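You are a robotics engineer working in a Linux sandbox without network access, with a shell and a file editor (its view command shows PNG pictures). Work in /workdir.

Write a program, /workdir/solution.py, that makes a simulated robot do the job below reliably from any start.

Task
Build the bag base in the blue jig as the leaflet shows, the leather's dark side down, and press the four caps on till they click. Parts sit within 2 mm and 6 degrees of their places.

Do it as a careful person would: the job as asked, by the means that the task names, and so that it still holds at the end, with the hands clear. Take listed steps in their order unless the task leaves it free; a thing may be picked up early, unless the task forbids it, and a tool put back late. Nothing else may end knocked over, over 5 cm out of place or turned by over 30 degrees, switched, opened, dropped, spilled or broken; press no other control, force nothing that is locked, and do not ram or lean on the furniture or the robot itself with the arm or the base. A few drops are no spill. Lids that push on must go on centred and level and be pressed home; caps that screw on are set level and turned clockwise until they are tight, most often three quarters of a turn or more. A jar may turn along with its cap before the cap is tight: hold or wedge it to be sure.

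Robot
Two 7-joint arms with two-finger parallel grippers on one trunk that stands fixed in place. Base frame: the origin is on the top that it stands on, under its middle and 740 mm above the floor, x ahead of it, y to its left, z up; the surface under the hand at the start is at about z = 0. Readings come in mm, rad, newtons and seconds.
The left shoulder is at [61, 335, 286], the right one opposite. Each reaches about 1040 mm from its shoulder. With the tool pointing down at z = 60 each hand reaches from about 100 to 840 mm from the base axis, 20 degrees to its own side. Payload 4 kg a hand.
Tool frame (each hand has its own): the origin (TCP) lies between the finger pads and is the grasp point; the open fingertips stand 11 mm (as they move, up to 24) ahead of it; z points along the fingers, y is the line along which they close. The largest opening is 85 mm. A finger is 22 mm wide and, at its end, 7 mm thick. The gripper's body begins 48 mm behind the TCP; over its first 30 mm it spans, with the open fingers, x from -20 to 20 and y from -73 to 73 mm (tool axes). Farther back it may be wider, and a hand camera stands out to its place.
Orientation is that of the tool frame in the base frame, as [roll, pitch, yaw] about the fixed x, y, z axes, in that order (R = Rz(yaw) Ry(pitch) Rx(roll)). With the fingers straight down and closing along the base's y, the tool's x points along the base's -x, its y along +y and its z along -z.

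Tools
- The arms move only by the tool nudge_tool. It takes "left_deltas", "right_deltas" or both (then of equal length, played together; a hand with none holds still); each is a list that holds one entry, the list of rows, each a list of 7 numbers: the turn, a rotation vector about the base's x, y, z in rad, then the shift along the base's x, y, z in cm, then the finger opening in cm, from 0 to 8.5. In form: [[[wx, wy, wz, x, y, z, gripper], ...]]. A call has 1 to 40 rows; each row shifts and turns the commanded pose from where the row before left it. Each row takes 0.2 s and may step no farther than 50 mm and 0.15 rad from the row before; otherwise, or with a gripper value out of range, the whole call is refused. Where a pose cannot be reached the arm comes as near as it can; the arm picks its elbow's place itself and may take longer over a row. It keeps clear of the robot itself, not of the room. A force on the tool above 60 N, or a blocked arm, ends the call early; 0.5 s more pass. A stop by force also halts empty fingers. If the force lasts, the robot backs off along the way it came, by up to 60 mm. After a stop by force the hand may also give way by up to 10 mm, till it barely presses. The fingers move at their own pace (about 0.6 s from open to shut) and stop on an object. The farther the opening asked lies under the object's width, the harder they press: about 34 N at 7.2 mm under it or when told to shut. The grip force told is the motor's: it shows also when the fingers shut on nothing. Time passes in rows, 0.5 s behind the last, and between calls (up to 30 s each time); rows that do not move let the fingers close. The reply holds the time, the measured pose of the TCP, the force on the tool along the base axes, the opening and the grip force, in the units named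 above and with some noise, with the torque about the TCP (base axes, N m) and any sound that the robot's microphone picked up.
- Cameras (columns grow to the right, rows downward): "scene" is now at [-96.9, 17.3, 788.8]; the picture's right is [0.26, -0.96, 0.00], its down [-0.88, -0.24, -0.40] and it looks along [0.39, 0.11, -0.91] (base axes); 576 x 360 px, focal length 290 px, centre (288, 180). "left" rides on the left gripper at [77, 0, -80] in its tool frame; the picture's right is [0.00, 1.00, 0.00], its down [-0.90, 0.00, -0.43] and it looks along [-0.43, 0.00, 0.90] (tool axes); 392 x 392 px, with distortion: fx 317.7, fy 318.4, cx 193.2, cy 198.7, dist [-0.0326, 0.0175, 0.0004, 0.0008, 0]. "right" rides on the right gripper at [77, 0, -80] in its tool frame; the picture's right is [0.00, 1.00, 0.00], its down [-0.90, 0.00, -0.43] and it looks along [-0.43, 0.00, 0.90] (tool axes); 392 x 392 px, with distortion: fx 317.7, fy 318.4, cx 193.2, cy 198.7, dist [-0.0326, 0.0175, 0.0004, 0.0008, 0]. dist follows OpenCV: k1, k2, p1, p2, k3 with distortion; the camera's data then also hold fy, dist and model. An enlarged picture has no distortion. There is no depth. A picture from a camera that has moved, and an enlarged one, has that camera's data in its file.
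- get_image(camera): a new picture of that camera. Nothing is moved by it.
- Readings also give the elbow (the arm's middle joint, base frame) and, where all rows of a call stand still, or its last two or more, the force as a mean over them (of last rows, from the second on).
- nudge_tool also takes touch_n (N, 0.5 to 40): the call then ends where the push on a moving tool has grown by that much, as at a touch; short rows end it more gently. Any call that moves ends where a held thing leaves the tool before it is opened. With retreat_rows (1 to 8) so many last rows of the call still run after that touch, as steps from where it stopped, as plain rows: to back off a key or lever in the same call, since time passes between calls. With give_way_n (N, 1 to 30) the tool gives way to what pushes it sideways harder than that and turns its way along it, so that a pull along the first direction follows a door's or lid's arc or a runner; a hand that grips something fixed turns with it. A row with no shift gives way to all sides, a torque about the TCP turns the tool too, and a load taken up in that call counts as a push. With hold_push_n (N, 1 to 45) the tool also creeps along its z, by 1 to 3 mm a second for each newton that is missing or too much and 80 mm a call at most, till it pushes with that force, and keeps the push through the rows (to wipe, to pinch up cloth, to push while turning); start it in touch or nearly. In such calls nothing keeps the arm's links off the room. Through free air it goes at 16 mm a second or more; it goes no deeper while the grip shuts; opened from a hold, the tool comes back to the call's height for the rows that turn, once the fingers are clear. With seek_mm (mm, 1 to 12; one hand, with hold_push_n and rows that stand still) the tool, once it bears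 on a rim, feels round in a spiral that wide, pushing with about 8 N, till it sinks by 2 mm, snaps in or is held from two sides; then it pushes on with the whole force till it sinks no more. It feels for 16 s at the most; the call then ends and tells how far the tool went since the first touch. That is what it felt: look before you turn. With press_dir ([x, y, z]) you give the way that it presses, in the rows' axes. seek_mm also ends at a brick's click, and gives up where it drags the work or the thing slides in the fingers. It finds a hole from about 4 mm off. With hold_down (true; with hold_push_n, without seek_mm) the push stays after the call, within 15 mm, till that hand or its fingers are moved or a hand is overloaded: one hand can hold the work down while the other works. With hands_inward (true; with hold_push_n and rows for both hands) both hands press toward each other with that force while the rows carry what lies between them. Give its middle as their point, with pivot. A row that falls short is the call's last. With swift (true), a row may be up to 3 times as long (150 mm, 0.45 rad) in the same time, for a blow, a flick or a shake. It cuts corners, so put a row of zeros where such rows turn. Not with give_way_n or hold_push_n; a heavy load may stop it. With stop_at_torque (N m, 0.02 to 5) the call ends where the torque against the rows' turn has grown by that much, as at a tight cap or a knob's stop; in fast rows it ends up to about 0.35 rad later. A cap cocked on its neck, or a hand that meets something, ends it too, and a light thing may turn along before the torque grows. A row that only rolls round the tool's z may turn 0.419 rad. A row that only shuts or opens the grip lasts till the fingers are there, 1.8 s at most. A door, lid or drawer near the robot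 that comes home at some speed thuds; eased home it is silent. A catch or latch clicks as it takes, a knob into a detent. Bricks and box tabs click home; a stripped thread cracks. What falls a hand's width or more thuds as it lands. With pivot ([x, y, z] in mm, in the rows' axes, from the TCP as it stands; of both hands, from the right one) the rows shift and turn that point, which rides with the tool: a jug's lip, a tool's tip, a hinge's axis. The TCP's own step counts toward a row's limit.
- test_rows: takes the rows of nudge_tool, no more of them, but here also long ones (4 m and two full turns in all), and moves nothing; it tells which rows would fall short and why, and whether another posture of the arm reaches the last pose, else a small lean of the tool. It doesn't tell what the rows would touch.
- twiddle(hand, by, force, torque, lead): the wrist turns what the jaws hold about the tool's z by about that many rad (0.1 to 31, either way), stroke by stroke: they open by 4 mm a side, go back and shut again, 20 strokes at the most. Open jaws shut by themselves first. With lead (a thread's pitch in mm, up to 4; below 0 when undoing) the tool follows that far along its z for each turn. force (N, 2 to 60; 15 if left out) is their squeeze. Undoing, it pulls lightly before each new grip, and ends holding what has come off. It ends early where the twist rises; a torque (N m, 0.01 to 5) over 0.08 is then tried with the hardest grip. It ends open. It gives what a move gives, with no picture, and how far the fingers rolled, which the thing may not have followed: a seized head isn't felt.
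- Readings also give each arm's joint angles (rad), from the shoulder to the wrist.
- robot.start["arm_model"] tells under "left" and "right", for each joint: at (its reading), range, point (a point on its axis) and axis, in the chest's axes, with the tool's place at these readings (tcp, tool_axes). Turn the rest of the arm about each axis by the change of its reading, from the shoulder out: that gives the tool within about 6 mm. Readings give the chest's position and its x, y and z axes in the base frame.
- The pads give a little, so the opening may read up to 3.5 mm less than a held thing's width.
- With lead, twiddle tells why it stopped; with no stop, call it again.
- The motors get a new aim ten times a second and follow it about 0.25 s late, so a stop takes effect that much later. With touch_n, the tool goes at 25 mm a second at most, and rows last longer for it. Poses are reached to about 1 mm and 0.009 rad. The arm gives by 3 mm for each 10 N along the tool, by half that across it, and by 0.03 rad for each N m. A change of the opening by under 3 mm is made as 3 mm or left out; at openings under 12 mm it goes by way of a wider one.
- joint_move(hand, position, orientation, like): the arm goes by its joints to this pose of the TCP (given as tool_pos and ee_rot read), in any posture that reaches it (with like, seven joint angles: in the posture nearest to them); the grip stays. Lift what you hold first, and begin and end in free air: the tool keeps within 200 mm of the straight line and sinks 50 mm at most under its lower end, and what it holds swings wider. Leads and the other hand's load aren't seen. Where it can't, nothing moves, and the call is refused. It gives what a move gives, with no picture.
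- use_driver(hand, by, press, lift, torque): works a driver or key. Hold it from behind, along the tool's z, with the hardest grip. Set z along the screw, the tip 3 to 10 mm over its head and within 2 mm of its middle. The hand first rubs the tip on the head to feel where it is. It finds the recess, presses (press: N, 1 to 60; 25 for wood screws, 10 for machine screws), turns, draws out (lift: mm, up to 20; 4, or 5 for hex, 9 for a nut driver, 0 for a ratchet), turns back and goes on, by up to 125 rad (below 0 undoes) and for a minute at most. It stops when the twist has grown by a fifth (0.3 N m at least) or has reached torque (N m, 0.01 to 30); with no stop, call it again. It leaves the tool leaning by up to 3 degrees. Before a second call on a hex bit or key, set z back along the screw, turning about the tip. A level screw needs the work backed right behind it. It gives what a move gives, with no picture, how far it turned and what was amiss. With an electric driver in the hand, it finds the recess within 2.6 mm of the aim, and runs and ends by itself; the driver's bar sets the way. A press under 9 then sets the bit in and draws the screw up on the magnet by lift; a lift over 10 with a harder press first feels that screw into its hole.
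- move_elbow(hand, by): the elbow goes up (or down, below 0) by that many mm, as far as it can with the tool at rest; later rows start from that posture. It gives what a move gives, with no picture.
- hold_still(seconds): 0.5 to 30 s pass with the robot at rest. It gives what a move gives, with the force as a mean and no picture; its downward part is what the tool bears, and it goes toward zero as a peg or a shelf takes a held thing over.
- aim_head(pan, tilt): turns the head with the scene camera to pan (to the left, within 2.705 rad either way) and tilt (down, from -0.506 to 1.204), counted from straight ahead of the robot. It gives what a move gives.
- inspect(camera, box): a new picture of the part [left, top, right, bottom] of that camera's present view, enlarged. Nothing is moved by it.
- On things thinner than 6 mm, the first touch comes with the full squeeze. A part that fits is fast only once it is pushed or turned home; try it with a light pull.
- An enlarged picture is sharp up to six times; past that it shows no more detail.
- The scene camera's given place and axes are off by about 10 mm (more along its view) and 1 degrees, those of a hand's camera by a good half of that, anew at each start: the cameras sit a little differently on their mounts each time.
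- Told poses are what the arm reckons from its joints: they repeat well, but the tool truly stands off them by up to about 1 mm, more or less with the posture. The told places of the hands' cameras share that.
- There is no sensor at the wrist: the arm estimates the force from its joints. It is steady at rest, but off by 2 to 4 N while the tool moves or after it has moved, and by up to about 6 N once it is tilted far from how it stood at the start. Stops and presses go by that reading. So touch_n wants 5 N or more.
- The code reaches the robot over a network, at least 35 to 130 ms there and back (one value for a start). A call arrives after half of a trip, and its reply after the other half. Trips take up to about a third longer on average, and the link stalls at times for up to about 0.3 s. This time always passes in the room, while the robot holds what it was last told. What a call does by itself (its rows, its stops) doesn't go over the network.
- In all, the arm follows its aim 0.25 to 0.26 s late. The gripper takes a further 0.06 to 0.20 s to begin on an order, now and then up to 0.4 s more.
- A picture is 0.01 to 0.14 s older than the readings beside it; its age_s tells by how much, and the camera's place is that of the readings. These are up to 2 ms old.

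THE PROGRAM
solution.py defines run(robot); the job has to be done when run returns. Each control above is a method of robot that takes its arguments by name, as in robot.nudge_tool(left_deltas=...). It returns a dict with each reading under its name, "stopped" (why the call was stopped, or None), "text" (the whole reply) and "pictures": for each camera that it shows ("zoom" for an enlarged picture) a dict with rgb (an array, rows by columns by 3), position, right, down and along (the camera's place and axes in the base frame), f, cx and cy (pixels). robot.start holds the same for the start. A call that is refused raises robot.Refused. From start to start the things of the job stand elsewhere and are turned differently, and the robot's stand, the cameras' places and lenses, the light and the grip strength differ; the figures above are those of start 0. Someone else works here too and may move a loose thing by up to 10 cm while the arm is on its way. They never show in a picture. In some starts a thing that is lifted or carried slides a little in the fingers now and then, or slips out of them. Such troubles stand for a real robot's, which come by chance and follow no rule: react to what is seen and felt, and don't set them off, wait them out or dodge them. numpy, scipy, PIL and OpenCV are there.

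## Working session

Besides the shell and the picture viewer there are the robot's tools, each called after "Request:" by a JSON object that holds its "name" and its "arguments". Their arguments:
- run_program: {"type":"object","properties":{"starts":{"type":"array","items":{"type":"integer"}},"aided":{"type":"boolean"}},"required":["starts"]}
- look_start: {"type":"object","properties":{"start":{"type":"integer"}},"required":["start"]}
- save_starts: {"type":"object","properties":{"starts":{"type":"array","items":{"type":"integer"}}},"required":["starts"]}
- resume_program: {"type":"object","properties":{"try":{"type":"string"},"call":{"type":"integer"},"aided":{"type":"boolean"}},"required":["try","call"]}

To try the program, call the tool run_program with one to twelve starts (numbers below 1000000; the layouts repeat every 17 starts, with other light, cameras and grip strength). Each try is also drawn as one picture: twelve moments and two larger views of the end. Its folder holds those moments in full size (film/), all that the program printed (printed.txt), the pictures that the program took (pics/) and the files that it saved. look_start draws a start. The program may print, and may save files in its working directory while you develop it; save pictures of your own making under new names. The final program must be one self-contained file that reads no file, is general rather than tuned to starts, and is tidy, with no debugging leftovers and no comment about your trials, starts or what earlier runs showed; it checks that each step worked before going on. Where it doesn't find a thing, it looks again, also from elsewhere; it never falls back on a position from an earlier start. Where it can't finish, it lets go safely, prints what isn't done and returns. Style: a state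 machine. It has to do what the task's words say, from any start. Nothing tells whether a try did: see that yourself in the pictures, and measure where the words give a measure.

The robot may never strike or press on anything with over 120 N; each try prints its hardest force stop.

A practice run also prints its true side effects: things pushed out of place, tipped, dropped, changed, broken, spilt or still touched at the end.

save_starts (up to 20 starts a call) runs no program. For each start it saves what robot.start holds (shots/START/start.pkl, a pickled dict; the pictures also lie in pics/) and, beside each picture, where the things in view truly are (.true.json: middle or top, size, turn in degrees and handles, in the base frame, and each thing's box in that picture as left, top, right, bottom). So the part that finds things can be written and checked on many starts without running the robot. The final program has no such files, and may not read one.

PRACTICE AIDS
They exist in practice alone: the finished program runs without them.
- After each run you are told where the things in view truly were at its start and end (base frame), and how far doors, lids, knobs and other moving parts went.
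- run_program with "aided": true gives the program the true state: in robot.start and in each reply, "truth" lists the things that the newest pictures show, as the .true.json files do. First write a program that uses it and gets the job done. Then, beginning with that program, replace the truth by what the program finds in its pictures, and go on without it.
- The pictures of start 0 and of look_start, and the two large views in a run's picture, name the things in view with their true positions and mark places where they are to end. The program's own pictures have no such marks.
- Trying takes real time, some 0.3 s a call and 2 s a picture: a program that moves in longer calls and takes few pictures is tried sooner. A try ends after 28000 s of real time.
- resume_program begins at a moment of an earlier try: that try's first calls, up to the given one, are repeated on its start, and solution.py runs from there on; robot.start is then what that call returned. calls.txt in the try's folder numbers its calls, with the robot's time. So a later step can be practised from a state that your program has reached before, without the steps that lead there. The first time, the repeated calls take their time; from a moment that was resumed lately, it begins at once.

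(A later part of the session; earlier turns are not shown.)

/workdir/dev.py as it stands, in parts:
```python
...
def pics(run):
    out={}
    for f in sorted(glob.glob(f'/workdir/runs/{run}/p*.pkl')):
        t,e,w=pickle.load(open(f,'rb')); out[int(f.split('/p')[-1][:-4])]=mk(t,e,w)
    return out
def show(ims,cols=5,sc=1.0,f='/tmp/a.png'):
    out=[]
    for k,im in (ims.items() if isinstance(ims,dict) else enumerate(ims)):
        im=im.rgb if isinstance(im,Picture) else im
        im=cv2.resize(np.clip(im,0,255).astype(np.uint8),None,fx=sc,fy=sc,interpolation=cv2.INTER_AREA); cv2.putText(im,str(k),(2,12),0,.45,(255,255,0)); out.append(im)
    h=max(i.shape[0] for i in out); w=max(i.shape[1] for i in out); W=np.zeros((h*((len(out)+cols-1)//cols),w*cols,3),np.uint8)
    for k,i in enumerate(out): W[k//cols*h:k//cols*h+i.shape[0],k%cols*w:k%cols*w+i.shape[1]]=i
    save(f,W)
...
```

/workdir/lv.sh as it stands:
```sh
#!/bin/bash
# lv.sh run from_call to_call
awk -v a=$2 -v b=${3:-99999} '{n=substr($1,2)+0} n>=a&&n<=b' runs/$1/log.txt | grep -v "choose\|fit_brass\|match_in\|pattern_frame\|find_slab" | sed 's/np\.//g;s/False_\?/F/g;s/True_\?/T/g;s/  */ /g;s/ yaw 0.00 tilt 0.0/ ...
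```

Request:
{"name": "run_program", "arguments": {"starts": [31,40,41,42,43,44,45,46,47,48,49,50], "aided": true}}

```text
start 31: the program ran to its end; ended at 818 s after 666 calls; force stops 0; side effects: none; picture: runs/041_start31/film.png
truly, at the start (base frame, mm): brown leather panel middle [348.0, 323.0, 23.0], turned -90.0 degrees; grey stiffener panel middle [172.0, 323.0, 23.0], turned -90.0 degrees; red lining panel middle [260.0, 323.0, 23.0], turned -90.0 degrees; bag base leaflet middle [528.0, 330.0, 133.0], turned -85.0 degrees; thread spool middle [635.0, -307.0, 32.0], turned -90.0 degrees; thread spool middle [650.0, -387.0, 32.0], turned -90.0 degrees; bag base board middle [260.0, 53.0, 11.0], turned -90.0 degrees; thread spool middle [640.0, -467.0, 32.0], turned -90.0 degrees; blue base jig middle [220.0, 53.0, 19.0], turned -90.0 degrees
truly, at the end (base frame, mm): brown leather panel middle [219.0, 52.0, 34.0], turned -91.0 degrees; grey stiffener panel middle [219.0, 52.0, 37.0], turned -90.0 degrees; red lining panel middle [219.0, 52.0, 40.0], turned -90.0 degrees; silver rivet cap middle [204.0, -23.0, 47.0], turned -90.0 degrees; silver rivet cap middle [205.0, 128.0, 47.0], turned -91.0 degrees; silver rivet cap middle [235.0, 127.0, 47.0], turned -67.0 degrees; silver rivet cap middle [235.0, -22.0, 47.0], turned 29.0 degrees; bag base leaflet middle [528.0, 330.0, 133.0], turned -85.0 degrees
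Setback: the foot could not be measured
Setback: the right arm was stopped: stopped in row 3 (right hand): the held thing left the tool; the commanded pose is now the measured one
The bag base is built, and its four caps are pressed home.

start 40: the program ran to its end; ended at 798 s after 657 calls; force stops 0; side effects: none; picture: runs/041_start40/film.png
truly, at the start (base frame, mm): brown leather panel middle [348.0, 323.0, 23.0], turned -90.0 degrees; grey stiffener panel middle [172.0, 323.0, 23.0], turned -90.0 degrees; red lining panel middle [260.0, 323.0, 23.0], turned -90.0 degrees; brass bag foot middle [383.0, -270.0, 21.0], turned 147.0 degrees; thread spool middle [635.0, -307.0, 32.0], turned -90.0 degrees; thread spool middle [650.0, -387.0, 32.0], turned -90.0 degrees; bag base board middle [260.0, 53.0, 11.0], turned -90.0 degrees; blue base jig middle [220.0, 53.0, 19.0], turned -90.0 degrees; thread spool middle [640.0, -467.0, 32.0], turned -90.0 degrees; bag base leaflet middle [555.0, 417.0, 133.0], turned -97.0 degrees
truly, at the end (base frame, mm): brown leather panel middle [221.0, 54.0, 34.0], turned -90.0 degrees; grey stiffener panel middle [221.0, 53.0, 37.0], turned -90.0 degrees; red lining panel middle [220.0, 53.0, 40.0], turned -90.0 degrees; silver rivet cap middle [205.0, -21.0, 47.0], turned -90.0 degrees; silver rivet cap middle [205.0, 129.0, 47.0], turned -90.0 degrees; silver rivet cap middle [235.0, -22.0, 47.0], turned -63.0 degrees; silver rivet cap middle [235.0, 129.0, 47.0], turned -66.0 degrees; bag base leaflet middle [555.0, 417.0, 133.0], turned -97.0 degrees
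Setback: the left arm was stopped: stopped in row 5 (left hand): the held thing left the tool; the commanded pose is now the measured one
Setback: the left arm was stopped: stopped in row 5 (left hand): the held thing left the tool; the commanded pose is now the measured one
The bag base is built, and its four caps are pressed home.

start 41: the program ran to its end; ended at 968 s after 770 calls; force stops 0; side effects: none; picture: runs/041_start41/film.png
truly, at the start (base frame, mm): brown leather panel middle [348.0, 323.0, 23.0], turned -90.0 degrees; grey stiffener panel middle [172.0, 323.0, 23.0], turned -90.0 degrees; red lining panel middle [260.0, 323.0, 23.0], turned -90.0 degrees; brass bag foot middle [375.0, -212.0, 21.0], turned -57.0 degrees; thread spool middle [635.0, -307.0, 32.0], turned -90.0 degrees; thread spool middle [650.0, -387.0, 32.0], turned -90.0 degrees; thread spool middle [640.0, -467.0, 32.0], turned -90.0 degrees; bag base leaflet middle [548.0, 383.0, 133.0], turned -99.0 degrees; bag base board middle [260.0, 53.0, 11.0], turned -90.0 degrees; blue base jig middle [220.0, 53.0, 19.0], turned -90.0 degrees
truly, at the end (base frame, mm): brown leather panel middle [220.0, 54.0, 34.0], turned -91.0 degrees; grey stiffener panel middle [220.0, 54.0, 37.0], turned -91.0 degrees; red lining panel middle [220.0, 54.0, 40.0], turned -91.0 degrees; silver rivet cap middle [235.0, 128.0, 47.0], turned -90.0 degrees; silver rivet cap middle [205.0, 128.0, 47.0], turned -90.0 degrees; silver rivet cap middle [204.0, -22.0, 48.0], turned -67.0 degrees; silver rivet cap middle [235.0, -21.0, 47.0], turned 113.0 degrees; bag base leaflet middle [548.0, 383.0, 133.0], turned -99.0 degrees
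Setback: the left arm was stopped: stopped in row 4 (left hand): the held thing left the tool; the commanded pose is now the measured one
Setback: the right arm was stopped: stopped in row 5 (right hand): the held thing left the tool; the commanded pose is now the measured one
The bag base is built, and its four caps are pressed home.

start 42: the program ran to its end; ended at 1390 s after 1086 calls; force stops 0; side effects: none; picture: runs/041_start42/film.png
truly, at the start (base frame, mm): brown leather panel middle [348.0, 223.0, 23.0], turned -90.0 degrees; grey stiffener panel middle [172.0, 223.0, 23.0], turned -90.0 degrees; red lining panel middle [260.0, 223.0, 23.0], turned -90.0 degrees; thread spool middle [635.0, -407.0, 32.0], turned -90.0 degrees; thread spool middle [650.0, -487.0, 32.0], turned -90.0 degrees; thread spool middle [640.0, -567.0, 32.0], turned -90.0 degrees; bag base leaflet middle [503.0, 305.0, 133.0], turned -91.0 degrees; bag base board middle [260.0, -47.0, 11.0], turned -90.0 degrees; blue base jig middle [220.0, -47.0, 19.0], turned -90.0 degrees
truly, at the end (base frame, mm): brown leather panel middle [348.0, 223.0, 23.0], turned -90.0 degrees; grey stiffener panel middle [172.0, 223.0, 23.0], turned -90.0 degrees; red lining panel middle [260.0, 223.0, 23.0], turned -90.0 degrees; silver rivet cap middle [290.0, -237.0, 19.0], turned -90.0 degrees; silver rivet cap middle [290.0, -287.0, 19.0], turned -90.0 degrees; silver rivet cap middle [290.0, -337.0, 19.0], turned -90.0 degrees; silver rivet cap middle [290.0, -387.0, 19.0], turned -90.0 degrees; bag base leaflet middle [503.0, 305.0, 133.0], turned -91.0 degrees
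Setback: the left arm was stopped: stopped in row 5 (left hand): the held thing left the tool; the commanded pose is now the measured one
Setback: no foot is in sight
Setback: no foot is in sight
Setback: no foot is in sight
Setback: no foot is in sight
Setback: no foot is in sight
Setback: no foot is in sight
Setback: no foot is in sight
Setback: no foot is in sight
Setback: no foot is in sight
Not done: 1 feet, 3 panels and 4 caps are still to be fitted.

start 43: the program ran to its end; ended at 752 s after 612 calls; force stops 0; side effects: none; picture: runs/041_start43/film.png
truly, at the start (base frame, mm): brown leather panel middle [348.0, 223.0, 23.0], turned -90.0 degrees; grey stiffener panel middle [172.0, 223.0, 23.0], turned -90.0 degrees; red lining panel middle [260.0, 223.0, 23.0], turned -90.0 degrees; thread spool middle [635.0, -407.0, 32.0], turned -90.0 degrees; thread spool middle [650.0, -487.0, 32.0], turned -90.0 degrees; thread spool middle [640.0, -567.0, 32.0], turned -90.0 degrees; bag base leaflet middle [552.0, 246.0, 133.0], turned -83.0 degrees; bag base board middle [260.0, -47.0, 11.0], turned -90.0 degrees; blue base jig middle [220.0, -47.0, 19.0], turned -90.0 degrees
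truly, at the end (base frame, mm): brown leather panel middle [220.0, -47.0, 34.0], turned -90.0 degrees; grey stiffener panel middle [220.0, -47.0, 37.0], turned -90.0 degrees; red lining panel middle [220.0, -47.0, 40.0], turned -90.0 degrees; silver rivet cap middle [235.0, 29.0, 47.0], turned -63.0 degrees; silver rivet cap middle [205.0, 28.0, 47.0], turned -62.0 degrees; silver rivet cap middle [206.0, -122.0, 47.0], turned -29.0 degrees; silver rivet cap middle [235.0, -123.0, 47.0], turned -30.0 degrees; bag base leaflet middle [552.0, 246.0, 133.0], turned -83.0 degrees
Setback: the left arm fell short
The bag base is built, and its four caps are pressed home.

start 44: the program ran to its end; ended at 1219 s after 924 calls; force stops 0; side effects: none; picture: runs/041_start44/film.png
truly, at the start (base frame, mm): brown leather panel middle [348.0, 323.0, 23.0], turned -90.0 degrees; grey stiffener panel middle [172.0, 323.0, 23.0], turned -90.0 degrees; red lining panel middle [260.0, 323.0, 23.0], turned -90.0 degrees; thread spool middle [635.0, -307.0, 32.0], turned -90.0 degrees; bag base board middle [260.0, 53.0, 11.0], turned -90.0 degrees; blue base jig middle [220.0, 53.0, 19.0], turned -90.0 degrees; thread spool middle [650.0, -387.0, 32.0], turned -90.0 degrees; bag base leaflet middle [535.0, 404.0, 133.0], turned -93.0 degrees; thread spool middle [640.0, -467.0, 32.0], turned -90.0 degrees
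truly, at the end (base frame, mm): brown leather panel middle [220.0, 53.0, 34.0], turned -90.0 degrees; grey stiffener panel middle [220.0, 53.0, 37.0], turned -90.0 degrees; red lining panel middle [220.0, 53.0, 40.0], turned -90.0 degrees; silver rivet cap middle [235.0, -22.0, 47.0], turned 121.0 degrees; silver rivet cap middle [205.0, 129.0, 47.0], turned -90.0 degrees; silver rivet cap middle [205.0, -22.0, 47.0], turned -64.0 degrees; silver rivet cap middle [235.0, 129.0, 47.0], turned -62.0 degrees; bag base leaflet middle [535.0, 404.0, 133.0], turned -93.0 degrees
Setback: nothing was felt under the foot
The foot did not go in.
Setback: the left arm was stopped: stopped in row 7 (left hand): the held thing left the tool; the commanded pose is now the measured one
Setback: the right arm was stopped: stopped in row 4 (right hand): the held thing left the tool; the commanded pose is now the measured one
Setback: the right arm was stopped: stopped in row 11 (right hand): the held thing left the tool; the commanded pose is now the measured one
Setback: the right arm was stopped: stopped in row 14 (right hand): the held thing left the tool; the commanded pose is now the measured one
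Setback: the right arm fell short
The bag base is built, and its four caps are pressed home.

start 45: the program ran to its end; ended at 754 s after 602 calls; force stops 0; side effects: none; picture: runs/041_start45/film.png
truly, at the start (base frame, mm): brown leather panel middle [348.0, 223.0, 23.0], turned -90.0 degrees; grey stiffener panel middle [172.0, 223.0, 23.0], turned -90.0 degrees; red lining panel middle [260.0, 223.0, 23.0], turned -90.0 degrees; thread spool middle [635.0, -407.0, 32.0], turned -90.0 degrees; thread spool middle [650.0, -487.0, 32.0], turned -90.0 degrees; bag base leaflet middle [548.0, 323.0, 133.0], turned -92.0 degrees; bag base board middle [260.0, -47.0, 11.0], turned -90.0 degrees; thread spool middle [640.0, -567.0, 32.0], turned -90.0 degrees; blue base jig middle [220.0, -47.0, 19.0], turned -90.0 degrees
truly, at the end (base frame, mm): brown leather panel middle [219.0, -48.0, 34.0], turned -90.0 degrees; grey stiffener panel middle [219.0, -48.0, 37.0], turned -90.0 degrees; red lining panel middle [219.0, -48.0, 40.0], turned -90.0 degrees; silver rivet cap middle [205.0, 28.0, 47.0], turned -65.0 degrees; silver rivet cap middle [234.0, 28.0, 47.0], turned -61.0 degrees; silver rivet cap middle [205.0, -122.0, 47.0], turned 119.0 degrees; silver rivet cap middle [234.0, -123.0, 47.0], turned -27.0 degrees; bag base leaflet middle [548.0, 323.0, 133.0], turned -92.0 degrees
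Setback: the fingers missed the cap
The bag base is built, and its four caps are pressed home.

start 46: the program ran to its end; ended at 853 s after 701 calls; force stops 0; side effects: none; picture: runs/041_start46/film.png
truly, at the start (base frame, mm): brown leather panel middle [348.0, 273.0, 23.0], turned -90.0 degrees; grey stiffener panel middle [172.0, 273.0, 23.0], turned -90.0 degrees; red lining panel middle [260.0, 273.0, 23.0], turned -90.0 degrees; thread spool middle [635.0, -357.0, 32.0], turned -90.0 degrees; thread spool middle [650.0, -437.0, 32.0], turned -90.0 degrees; thread spool middle [640.0, -517.0, 32.0], turned -90.0 degrees; bag base leaflet middle [576.0, 358.0, 133.0], turned -89.0 degrees; bag base board middle [260.0, 3.0, 11.0], turned -90.0 degrees
truly, at the end (base frame, mm): brown leather panel middle [221.0, 3.0, 34.0], turned -90.0 degrees; grey stiffener panel middle [220.0, 3.0, 37.0], turned -90.0 degrees; red lining panel middle [221.0, 3.0, 40.0], turned -90.0 degrees; silver rivet cap middle [205.0, -72.0, 47.0], turned 23.0 degrees; silver rivet cap middle [236.0, 79.0, 48.0], turned -67.0 degrees; silver rivet cap middle [205.0, 78.0, 48.0], turned -67.0 degrees; silver rivet cap middle [236.0, -72.0, 47.0], turned -27.0 degrees; bag base leaflet middle [576.0, 358.0, 133.0], turned -89.0 degrees
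Setback: the right arm was stopped: stopped in row 1 (right hand): the held thing left the tool; the commanded pose is now the measured one
The bag base is built, and its four caps are pressed home.

start 47: the program ran to its end; ended at 630 s after 525 calls; force stops 0; side effects: none; picture: runs/041_start47/film.png
truly, at the start (base frame, mm): brown leather panel middle [348.0, 323.0, 23.0], turned -90.0 degrees; grey stiffener panel middle [172.0, 323.0, 23.0], turned -90.0 degrees; red lining panel middle [260.0, 323.0, 23.0], turned -90.0 degrees; brass bag foot middle [394.0, -233.0, 12.0], turned -123.0 degrees; bag base leaflet middle [521.0, 367.0, 133.0], turned -93.0 degrees; bag base board middle [260.0, 53.0, 11.0], turned -90.0 degrees; blue base jig middle [220.0, 53.0, 19.0], turned -90.0 degrees; thread spool middle [635.0, -307.0, 32.0], turned -90.0 degrees; thread spool middle [650.0, -387.0, 32.0], turned -90.0 degrees
truly, at the end (base frame, mm): brown leather panel middle [221.0, 52.0, 34.0], turned -90.0 degrees; grey stiffener panel middle [220.0, 52.0, 37.0], turned -90.0 degrees; red lining panel middle [221.0, 52.0, 40.0], turned -90.0 degrees; silver rivet cap middle [235.0, 128.0, 47.0], turned -90.0 degrees; silver rivet cap middle [205.0, 128.0, 47.0], turned -90.0 degrees; silver rivet cap middle [206.0, -22.0, 47.0], turned -66.0 degrees; silver rivet cap middle [236.0, -22.0, 47.0], turned -60.0 degrees; bag base leaflet middle [521.0, 367.0, 133.0], turned -93.0 degrees
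The bag base is built, and its four caps are pressed home.

start 48: the program ran to its end; ended at 687 s after 583 calls; force stops 0; side effects: none; picture: runs/041_start48/film.png
truly, at the start (base frame, mm): brown leather panel middle [348.0, 323.0, 23.0], turned -90.0 degrees; grey stiffener panel middle [172.0, 323.0, 23.0], turned -90.0 degrees; red lining panel middle [260.0, 323.0, 23.0], turned -90.0 degrees; brass bag foot middle [361.0, -300.0, 21.0], turned -39.0 degrees; bag base leaflet middle [528.0, 330.0, 133.0], turned -85.0 degrees; thread spool middle [635.0, -307.0, 32.0], turned -90.0 degrees; bag base board middle [260.0, 53.0, 11.0], turned -90.0 degrees; thread spool middle [650.0, -387.0, 32.0], turned -90.0 degrees; blue base jig middle [220.0, 53.0, 19.0], turned -90.0 degrees; thread spool middle [640.0, -467.0, 32.0], turned -90.0 degrees
truly, at the end (base frame, mm): brown leather panel middle [220.0, 53.0, 34.0], turned -90.0 degrees; grey stiffener panel middle [221.0, 53.0, 37.0], turned -90.0 degrees; red lining panel middle [221.0, 53.0, 40.0], turned -90.0 degrees; silver rivet cap middle [206.0, -22.0, 47.0], turned -90.0 degrees; silver rivet cap middle [205.0, 128.0, 47.0], turned -89.0 degrees; silver rivet cap middle [235.0, -22.0, 47.0], turned -64.0 degrees; silver rivet cap middle [236.0, 128.0, 47.0], turned -65.0 degrees; bag base leaflet middle [528.0, 330.0, 133.0], turned -85.0 degrees
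Setback: the left arm was stopped: stopped in row 4 (left hand): the held thing left the tool; the commanded pose is now the measured one
The bag base is built, and its four caps are pressed home.

start 49: the program ran to its end; ended at 688 s after 604 calls; force stops 0; side effects: none; picture: runs/041_start49/film.png
truly, at the start (base frame, mm): brown leather panel middle [348.0, 323.0, 23.0], turned -90.0 degrees; grey stiffener panel middle [172.0, 323.0, 23.0], turned -90.0 degrees; red lining panel middle [260.0, 323.0, 23.0], turned -90.0 degrees; bag base leaflet middle [534.0, 357.0, 133.0], turned -90.0 degrees; thread spool middle [635.0, -307.0, 32.0], turned -90.0 degrees; bag base board middle [260.0, 53.0, 11.0], turned -90.0 degrees; thread spool middle [650.0, -387.0, 32.0], turned -90.0 degrees; blue base jig middle [220.0, 53.0, 19.0], turned -90.0 degrees; thread spool middle [640.0, -467.0, 32.0], turned -90.0 degrees
truly, at the end (base frame, mm): brown leather panel middle [221.0, 52.0, 34.0], turned -90.0 degrees; grey stiffener panel middle [221.0, 52.0, 37.0], turned -90.0 degrees; red lining panel middle [221.0, 52.0, 40.0], turned -90.0 degrees; silver rivet cap middle [236.0, 128.0, 47.0], turned -90.0 degrees; silver rivet cap middle [206.0, 128.0, 47.0], turned -90.0 degrees; silver rivet cap middle [235.0, -22.0, 47.0], turned -65.0 degrees; silver rivet cap middle [205.0, -22.0, 47.0], turned -66.0 degrees; bag base leaflet middle [534.0, 357.0, 133.0], turned -90.0 degrees
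Setback: the left arm was stopped: stopped in row 5 (left hand): the held thing left the tool; the commanded pose is now the measured one
Setback: the foot is not where it was seen
The bag base is built, and its four caps are pressed home.

start 50: the program ran to its end; ended at 668 s after 565 calls; force stops 0; side effects: none; picture: runs/041_start50/film.png
truly, at the start (base frame, mm): brown leather panel middle [348.0, 323.0, 23.0], turned -90.0 degrees; grey stiffener panel middle [172.0, 323.0, 23.0], turned -90.0 degrees; red lining panel middle [260.0, 323.0, 23.0], turned -90.0 degrees; brass bag foot middle [157.0, -222.0, 21.0], turned -110.0 degrees; brass bag foot middle [149.0, 36.0, 21.0], turned -78.0 degrees; brass bag foot middle [148.0, -95.0, 21.0], turned 153.0 degrees; brass bag foot middle [327.0, -288.0, 21.0], turned -117.0 degrees; silver rivet cap middle [290.0, -237.0, 19.0], turned -90.0 degrees; silver rivet cap middle [290.0, -287.0, 19.0], turned -90.0 degrees; bag base leaflet middle [553.0, 348.0, 133.0], turned -91.0 degrees; thread spool middle [635.0, -307.0, 32.0], turned -90.0 degrees; bag base board middle [260.0, 53.0, 11.0], turned -90.0 degrees; thread spool middle [650.0, -387.0, 32.0], turned -90.0 degrees; blue base jig middle [220.0, 53.0, 19.0], turned -90.0 degrees; thread spool middle [640.0, -467.0, 32.0], turned -90.0 degrees
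truly, at the end (base frame, mm): brown leather panel middle [221.0, 53.0, 34.0], turned -90.0 degrees; grey stiffener panel middle [221.0, 53.0, 37.0], turned -90.0 degrees; red lining panel middle [221.0, 53.0, 40.0], turned -90.0 degrees; silver rivet cap middle [236.0, 128.0, 47.0], turned -90.0 degrees; silver rivet cap middle [205.0, 128.0, 47.0], turned -90.0 degrees; silver rivet cap middle [236.0, -21.0, 47.0], turned -65.0 degrees; silver rivet cap middle [206.0, -22.0, 47.0], turned -66.0 degrees; bag base leaflet middle [553.0, 348.0, 133.0], turned -91.0 degrees
Setback: the foot could not be measured
The bag base is built, and its four caps are pressed home.
```

```bash
cd /workdir && grep -n '!!' runs/041_start42/log.txt | cut -c1-120 | head -3; grep 'truth' runs/041_start42/log.txt | grep foot | tail -8 | cut -c1-200; n=$(grep '!!' runs/041_start42/log.txt | head -1 | sed 's/\[\([0-9]*\)\].*/\1/'); W=200 ./lv.sh 041_start42 $((n-25)) $((n+25)); awk -v n=$n '$1>=n-3&&$1<=n+1{print $1,$8,$9,$10}' runs/041_start42/elbow.txt
```

```text
144:[184] !! Setback the left arm was stopped: stopped in row 5 (left hand): the held thing left the tool; the commanded
199:[310] !! Setback no foot is in sight
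229:[404] !! Setback no foot is in sight
[7]       truth foot(127,-279,12 y104 t0) foot(46,-189,12 y-139 t0)
[8]       truth foot(139,-37,21 y-151 t0)
[10]       truth foot(345,-199,21 y-140 t0) cap(290,-237,19 y-90 t0) cap(290,-287,19 y-90 t0) cap(290,-337,19 y-90 t0) cap(290,-387,19 y-90 t0)
[132]       truth foot(205,27,35 y-136 t0)
[168]       truth foot(235,28,35 y179 t0)
[197]       truth foot(-6,-200,12 y-136 t0)
[245]       truth foot(235,27,35 y179 t0) foot(204,-123,35 y-106 t0)
[160] settle 7 [234.93 27.66 47. 0. 0. 0. ] [-0.68 -0.69 -0. -0.61 -2. -1.59]
[161] feel [234.63 27.24 30.36] T [234.35 27.86 35.8 0. -0. -0. ] [-0.6, 0.4, 2.4] 4.0
[161] insert [234.74 27.66 28. ] 5.20 [ 0.19 -0. 4. ] part [234.16 27.86 31.8 ]
[163] grip (14.0,) 13.9 0.1
[164] == inspect left 208.5 2 0 0 
[168] truth foot(235,28,35 y179 t0)
[168] locate -> (F([204.3 27.87 32. ]), 0.90)
[168] locate -> (F([234.61 28. 32. ]), 0.88)
[168] == seek left 211.8 2 0 0 
[168] == seek_small left 211.8 2 0 0 
[176] measure_foot -> F([ 46.41 -189.3 9. ])
[176] == grasp left 221.2 2 0 0 
[179] settle 1 [ 46.41 -189.3 44.6 -1.05 -0.2 0. ] [-0.06 0.23 -0.33 1.6 1. 3.59]
[180] feel [ 46.41 -189.3 13.6 ] F [ 46.85 -188.56 13.37 -1.05 -0.2 0. ] [-0.4, -0.6, 1.0] 13.9
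[181] grip (0.0,) 4.0 38.2
[182] == fit_foot left 230.4 2 0 0 F([ 0.34 -0. 4.19] yaw 180.00 tilt 168.6)
[184] STOP stopped in row 5 (left hand): the held thing left the tool; the commanded pose is now the measured one
[184] !! Setback the left arm was stopped: stopped in row 5 (left hand): the held thing left the tool; the commanded pose is now the measured one
[184] == recover left 232.1 2 0 0 F([ 0.34 -0. 4.19] yaw 180.00 tilt 168.6)
[186] grip (10.0,) 10.0 0.0
[187] == survey left 235.4 2 0 0 
[197] truth foot(-6,-200,12 y-136 t0)
[203] {'leather': [[350.0, 220.0]], 'stiffener': [[174.0, 222.0]], 'lining': [[262.0, 220.0]], 'foot': [[124.0, -277.0]], 'cap': [[290.0, -293.0], [290.0, -241.0], [292.0, -343.0], [292.0, -395.0], [1
[203] == inspect left 250.6 2 0 0 
181 44.4 -184.4 36.5
182 44.3 -185.1 48.9
184 108.0 -184.9 93.0
185 107.8 -184.8 93.0
```

View /workdir/runs/041_start42/film.png

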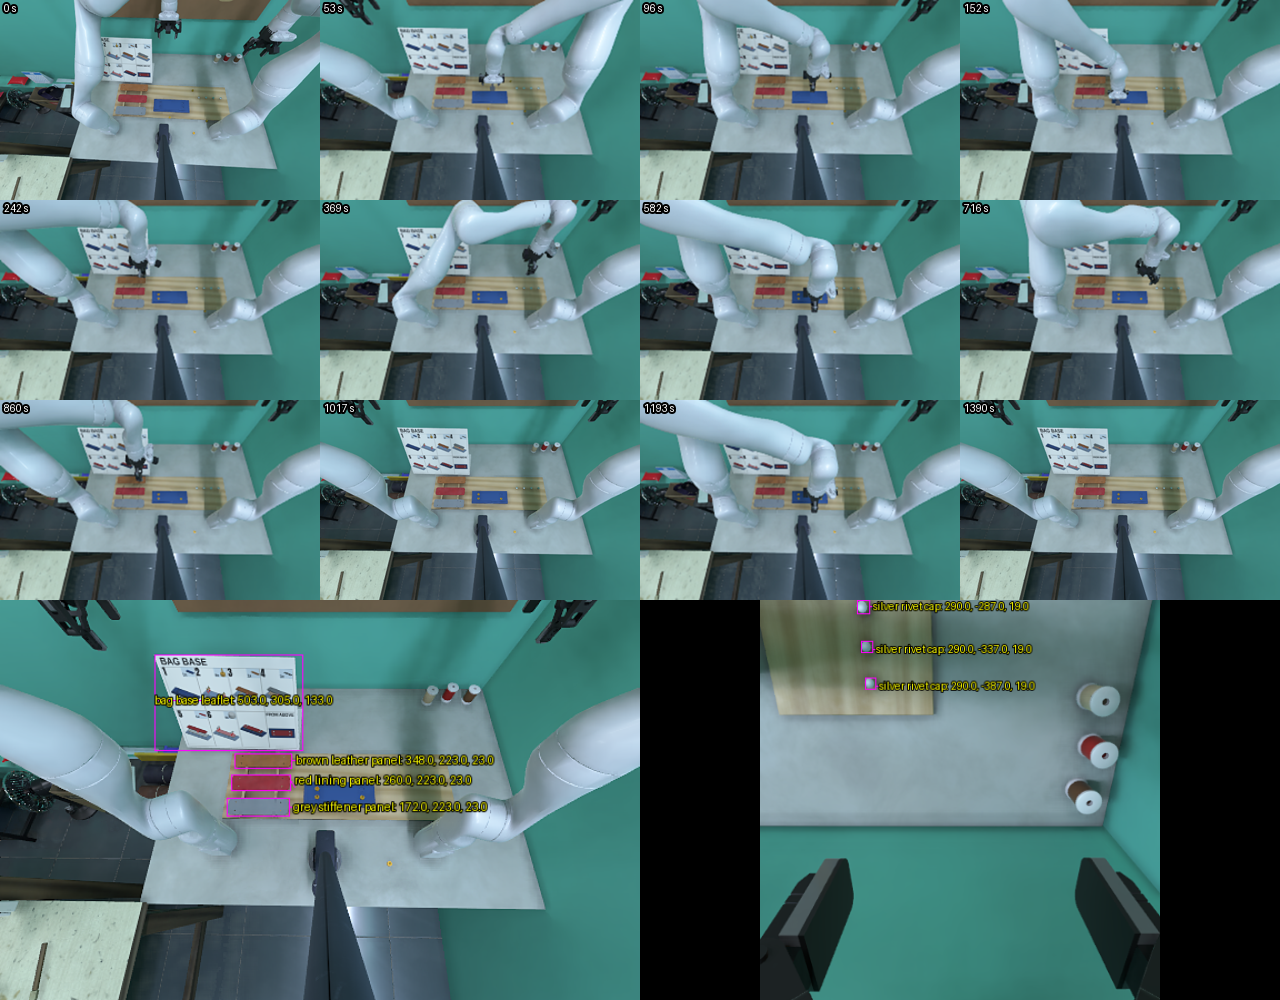

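```bash
cd /workdir && for s in 31 43 44 45 49 50; do echo "--- $s"; grep '!!' runs/041_start$s/log.txt | cut -c1-100; done; cat > ctx.sh <<'E'
#!/bin/bash
# ctx.sh run pattern before [after] [nth]
n=$(grep '!!' runs/$1/log.txt | grep "$2" | sed -n "${5:-1}p" | sed 's/\[\([0-9]*\)\].*/\1/'); W=${W:-170} ./lv.sh $1 $((n-$3)) $((n+${4:-0}))
E
chmod +x ctx.sh; ./ctx.sh 041_start44 "nothing was" 22 32; echo; ./ctx.sh 041_start45 "missed" 20 16; echo; ./ctx.sh 041_start43 short 10
```

```text
--- 31
[142] !! Setback the foot could not be measured
[544] !! Setback the right arm was stopped: stopped in row 3 (right hand): the held thing left the t
--- 43
[258] !! Setback the left arm fell short
--- 44
[127] !! Setback nothing was felt under the foot
[192] !! Setback the left arm was stopped: stopped in row 7 (left hand): the held thing left the too
[518] !! Setback the right arm was stopped: stopped in row 4 (right hand): the held thing left the t
[656] !! Setback the right arm was stopped: stopped in row 11 (right hand): the held thing left the 
[701] !! Setback the right arm was stopped: stopped in row 14 (right hand): the held thing left the 
[751] !! Setback the right arm fell short
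--- 45
[449] !! Setback the fingers missed the cap
--- 49
[186] !! Setback the left arm was stopped: stopped in row 5 (left hand): the held thing left the too
[247] !! Setback the foot is not where it was seen
--- 50
[104] !! Setback the foot could not be measured
[105] measure_foot -> F([ 334.31 -324.57 18. ])
[105] == grasp left 127.3 0 0 0 
[110] settle 3 [ 334.31 -324.57 44.6 -0.52 -0.2 0. ] [ 0.09 -0.09 -1. 2.01 -4. -1.59]
[111] feel [ 334.19 -322.97 22.48] F [ 334.4 -324.46 22.4 -0.52 -0.2 -0. ] [0.2, 0.0, 0.2] 14.4
[112] grip (0.0,) 4.0 23.7
[113] == fit_foot left 138.2 0 0 0 F([ 1.04 -0. 4.48] yaw 180.00 tilt 168.3)
[120] locate_circle -> (F([205.29 127.84 28. ]), 0.94)
[126] settle 4 [205.4 127.84 47.6 0. -0.2 0. ] [ 0.26 -0.24 -0. 0.39 0. -0.41]
[127] feel [204.49 130.59 30.01] F [205.86 126.5 40.9 0. -0.2 -0. ] [-0.4, -1.1, 0.8] 4.0
[127] !! Setback nothing was felt under the foot
[127] == recover left 157.2 0 0 0 F([ 1.04 -0. 4.48] yaw 180.00 tilt 168.3)
[130] == find_jig left 161.0 0 0 0 F([ 1.04 -0. 4.48] yaw 180.00 tilt 168.3)
[135] truth foot(312,0,187 y-46 t10)
[138] truth foot(192,0,187 y-46 t10)
[138] == fit_foot left 173.6 0 0 0 F([ 1.04 -0. 4.48] yaw 180.00 tilt 168.3)
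[144] locate_circle -> (F([205.24 128.06 28. ]), 0.94)
[149] settle 3 [205.34 128.1 47.6 0.4 -0.2 0. ] [-0.07 0.12 -0.4 3.39 0. 0.59]
[150] feel [204.84 127.69 31.28] T [205.46 128.13 38.5 0.4 -0.2 0. ] [-0.3, -0.1, 0.8] 4.0
[150] insert [205.24 128.06 28. ] 3.10 [ 1.04 -0. 4.48] part [205.36 128.09 33.9 ]
[151] feel F [206.41 127.39 34.42 0.4 -0.21 -0. ] []
[152] == fit_foot left 206.0 0 0 0 F([ 1.04 -0. 4.48] yaw 180.00 tilt 168.3)
[158] locate_circle -> (F([205.47 127.86 28. ]), 1.00)

[429] grip (24.0,) 24.4 0.2
[430] == inspect right 527.9 4 3 2 
[434] truth cap(234,28,47 y-61 t0)
[434] == seek right 531.5 4 3 2 
[434] == seek_small right 531.5 4 3 2 
[444] measure_cap -> F([ 289.9 -337.04 23.67])
[444] == grasp right 542.8 4 3 2 
[447] settle 1 [ 289.9 -337.04 36. -1.05 0.2 0. ] [-0.26 -0.01 -0.1 1.6 4. 3.59]
[448] feel [ 289.9 -337.04 19.67] F [ 288.74 -336.75 19.8 -1.05 0.2 0. ] [0.7, -1.6, 0.6] 23.6
[449] grip (0.0,) 0.0 33.2
[449] !! Setback the fingers missed the cap
[449] == recover right 550.1 4 3 2 
[451] grip (10.0,) 10.0 0.1
[452] == survey right 555.2 4 3 2 

[254] feel [335.52 -22.34 11.69] T [335.64 -21.96 25.9 4.71 1.05 -0. ] [-1.0, 2.8, -1.4] 3.7
[256] grip (28.0,) 28.1 0.1
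[258] SHORT [335.52 -22.34 70. 4.71 1.05 0. ] [ 0.82 -0.92 -7.37 0. -0.01 0.01] ['left hand out of reach, approached as far as the arm can: row 2 (row 2: joint 6 at its e
[258] !! Setback the left arm fell short
[258] == recover left 332.6 3 0 0 
```

```bash
cd /workdir && W=220 ./lv.sh 041_start45 452 500 | grep -v "settle\|locate"; ./ctx.sh 041_start31 "could not" 12 0;  ./ctx.sh 041_start50 "could not" 12 0; ./ctx.sh 041_start49 "not where" 64 0 | grep -v "settle\|locate"; python - <<'E'
from dev import *
ims={}
for run,a,b in (('041_start45',438,444),('041_start31',136,142),('041_start50',98,104),('041_start49',240,247)):
    p=pics(run)
    for k in p:
        if a<=k<=b: ims[f'{run[-2:]}_{k}']=p[k]
print(list(ims))
show(ims,4,0.8)
E
```

```text
[452] == survey right 555.2 4 3 2 
[467] {'leather': [], 'stiffener': [], 'lining': [], 'foot': [], 'cap': [[296.0, -340.0], [297.0, -390.0], [384.0, -287.0], [135.0, -273.0], [510.0, 215.0], [384.0, -392.0]]} 152
[467] == inspect right 567.5 4 3 2 
[472] == seek right 580.5 4 3 2 
[472] == seek_small right 580.5 4 3 2 
[483] measure_cap -> F([ 290.27 -336.77 23.16])
[483] == shove right 593.9 4 3 2 
[486] feel [ 290.27 -364.77 18.16] F [ 290.86 -363.95 16.5 -1.57 0. -0. ] [-0.4, -0.5, -0.9] 0.0
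[487] feel [ 290.27 -334.77 18.16] T [ 290.51 -354.7 16.7 -1.57 -0. -0. ] [0.6, -2.4, -0.4] 0.0
[489] == survey right 607.6 4 3 2 
[499] truth cap(290,-336,19 y-88 t0)
[133] truth foot(206,128,35 y-70 t0)
[133] locate -> (F([205.73 128.41 32. ]), 0.90)
[133] == seek left 156.0 1 0 0 
[133] == seek_small left 156.0 1 0 0 
[142] measure_foot -> None
[142] !! Setback the foot could not be measured
[142] == recover left 169.3 1 0 0 
[95] == seek left 110.3 0 0 0 
[95] == seek_small left 110.3 0 0 0 
[104] measure_foot -> None
[104] !! Setback the foot could not be measured
[104] == recover left 119.5 0 0 0 
[183] == fit_foot left 201.6 2 0 0 F([ 0.5 -0. 3.3] yaw 180.00 tilt 180.0)
[186] STOP stopped in row 5 (left hand): the held thing left the tool; the commanded pose is now the measured one
[186] !! Setback the left arm was stopped: stopped in row 5 (left hand): the held thing left the tool; the commanded pose is now the measured one
[186] == recover left 204.5 2 0 0 F([ 0.5 -0. 3.3] yaw 180.00 tilt 180.0)
[188] grip (10.0,) 10.1 0.0
[188] == survey left 207.1 2 0 0 
[196] truth foot(250,7,40 y-161 t0)
[202] {'leather': [[354.0, 326.0]], 'stiffener': [[176.0, 326.0]], 'lining': [[264.0, 326.0]], 'foot': [[261.0, 7.0], [26.0, -94.0]], 'cap': [[289.0, -191.0], [289.0, -14
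[202] == inspect left 219.0 2 0 0 
[207] == seek left 232.6 2 0 0 
[207] == seek_small left 232.6 2 0 0 
[216] measure_foot -> F([250.07 7.65 37. ])
[216] == grasp left 241.7 2 0 0 
[223] feel [250.15 6.91 39.9 ] F [250.27 7.79 40. 0. -0.01 -0. ] [0.3, -0.8, 1.0] 13.7
[224] grip (0.0,) 4.0 38.8
[225] == fit_foot left 253.3 2 0 0 F([ 0.12 -0. 3. ] yaw 180.00 tilt 179.6)
[235] feel [205.06 -22.32 28.86] T [205.14 -21.71 35. 0. -0.01 -0. ] [0.0, 1.2, 2.7] 4.0
[235] insert [204.99 -21.85 28. ] 5.00 [ 0.12 -0. 3. ] part [205.05 -21.71 32. ]
[237] grip (14.0,) 14.0 0.0
[238] == inspect left 267.3 3 0 0 
[242] truth foot(205,-22,35 y-161 t0)
[242] == seek left 270.5 3 0 0 
[242] == seek_small left 270.5 3 0 0 
[247] !! Setback the foot is not where it was seen
[247] == recover left 275.1 3 0 0 
['45_441', '45_444', '31_139', '31_142', '50_101', '50_104', '49_242', '49_247']
```

View /tmp/a.png

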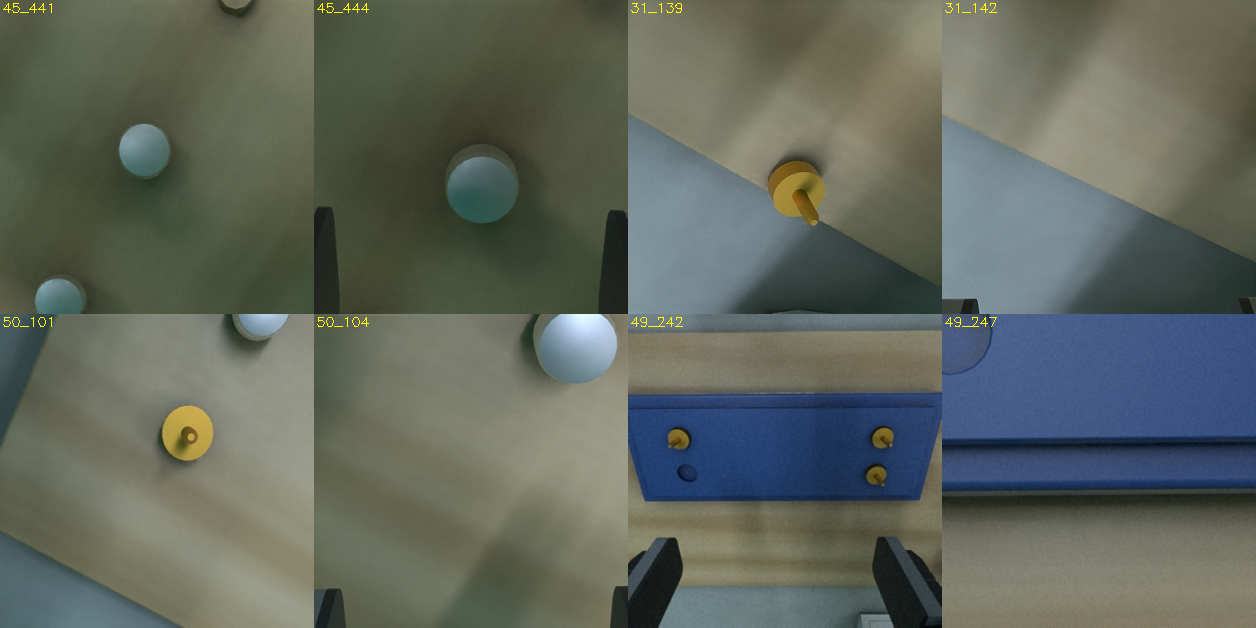

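```bash
cd /workdir && grep -n "balked\|WORK_MIDDLE\|WORK_HALF" src/*.py | cut -c1-170
```

```text
src/00_head.py:76:WORK_MIDDLE, WORK_HALF = (270.0, -20.0), (250.0, 520.0)  # the part of the table that is searched
src/40_build.py:63:        self.balked = None  # the part's frame, where the last grasp did not work
src/40_build.py:136:            panel = find_slab(pictures, kind, (*WORK_MIDDLE, 24.0), WORK_HALF)
src/40_build.py:144:                if clearance(point[None], slabs) > 0 and np.all(np.abs(point[:2] - WORK_MIDDLE) < WORK_HALF)
src/40_build.py:230:                 + level_distance(middle + 25 * way, WORK_MIDDLE) / 25, [middle - 28 * way, middle + 2 * way])
src/40_build.py:281:            if wrist[0] < WORK_MIDDLE[0] + 80:
src/40_build.py:291:    def balked_at(self, part):
src/40_build.py:292:        return self.balked is not None and level_distance(part.p, self.balked.p) < 8
src/40_build.py:358:            self.scene.balance(pictures, Frame.level((*WORK_MIDDLE, BOARD_TOP), np.pi / 2), 70.0)
src/40_build.py:359:        jig = find_slab(pictures, "jig", (*WORK_MIDDLE, 24.0), WORK_HALF)
src/40_build.py:372:        wood, points = likeness_plan(pictures, "board", (*WORK_MIDDLE, BOARD_TOP), WORK_HALF, 0.5)
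src/40_build.py:546:        if self.balked_at(part) and all(level_distance(part.p, place) > 6 for place in self.places(0.0)):
src/40_build.py:598:        if hemmed_in or abs(part.R[2, 1]) > 0.2 or (self.balked_at(part) and not on_rack(part)):
src/40_build.py:617:        arm, self.balked = self.arm, None
src/40_build.py:630:        shape, self.balked = shape_of(kind), part
src/40_build.py:646:        self.held, self.balked = Held(kind, arm.frame.inverse().times(part)), None
src/40_build.py:801:        for x in (WORK_MIDDLE[0] + 40, WORK_MIDDLE[0] - 80):
```

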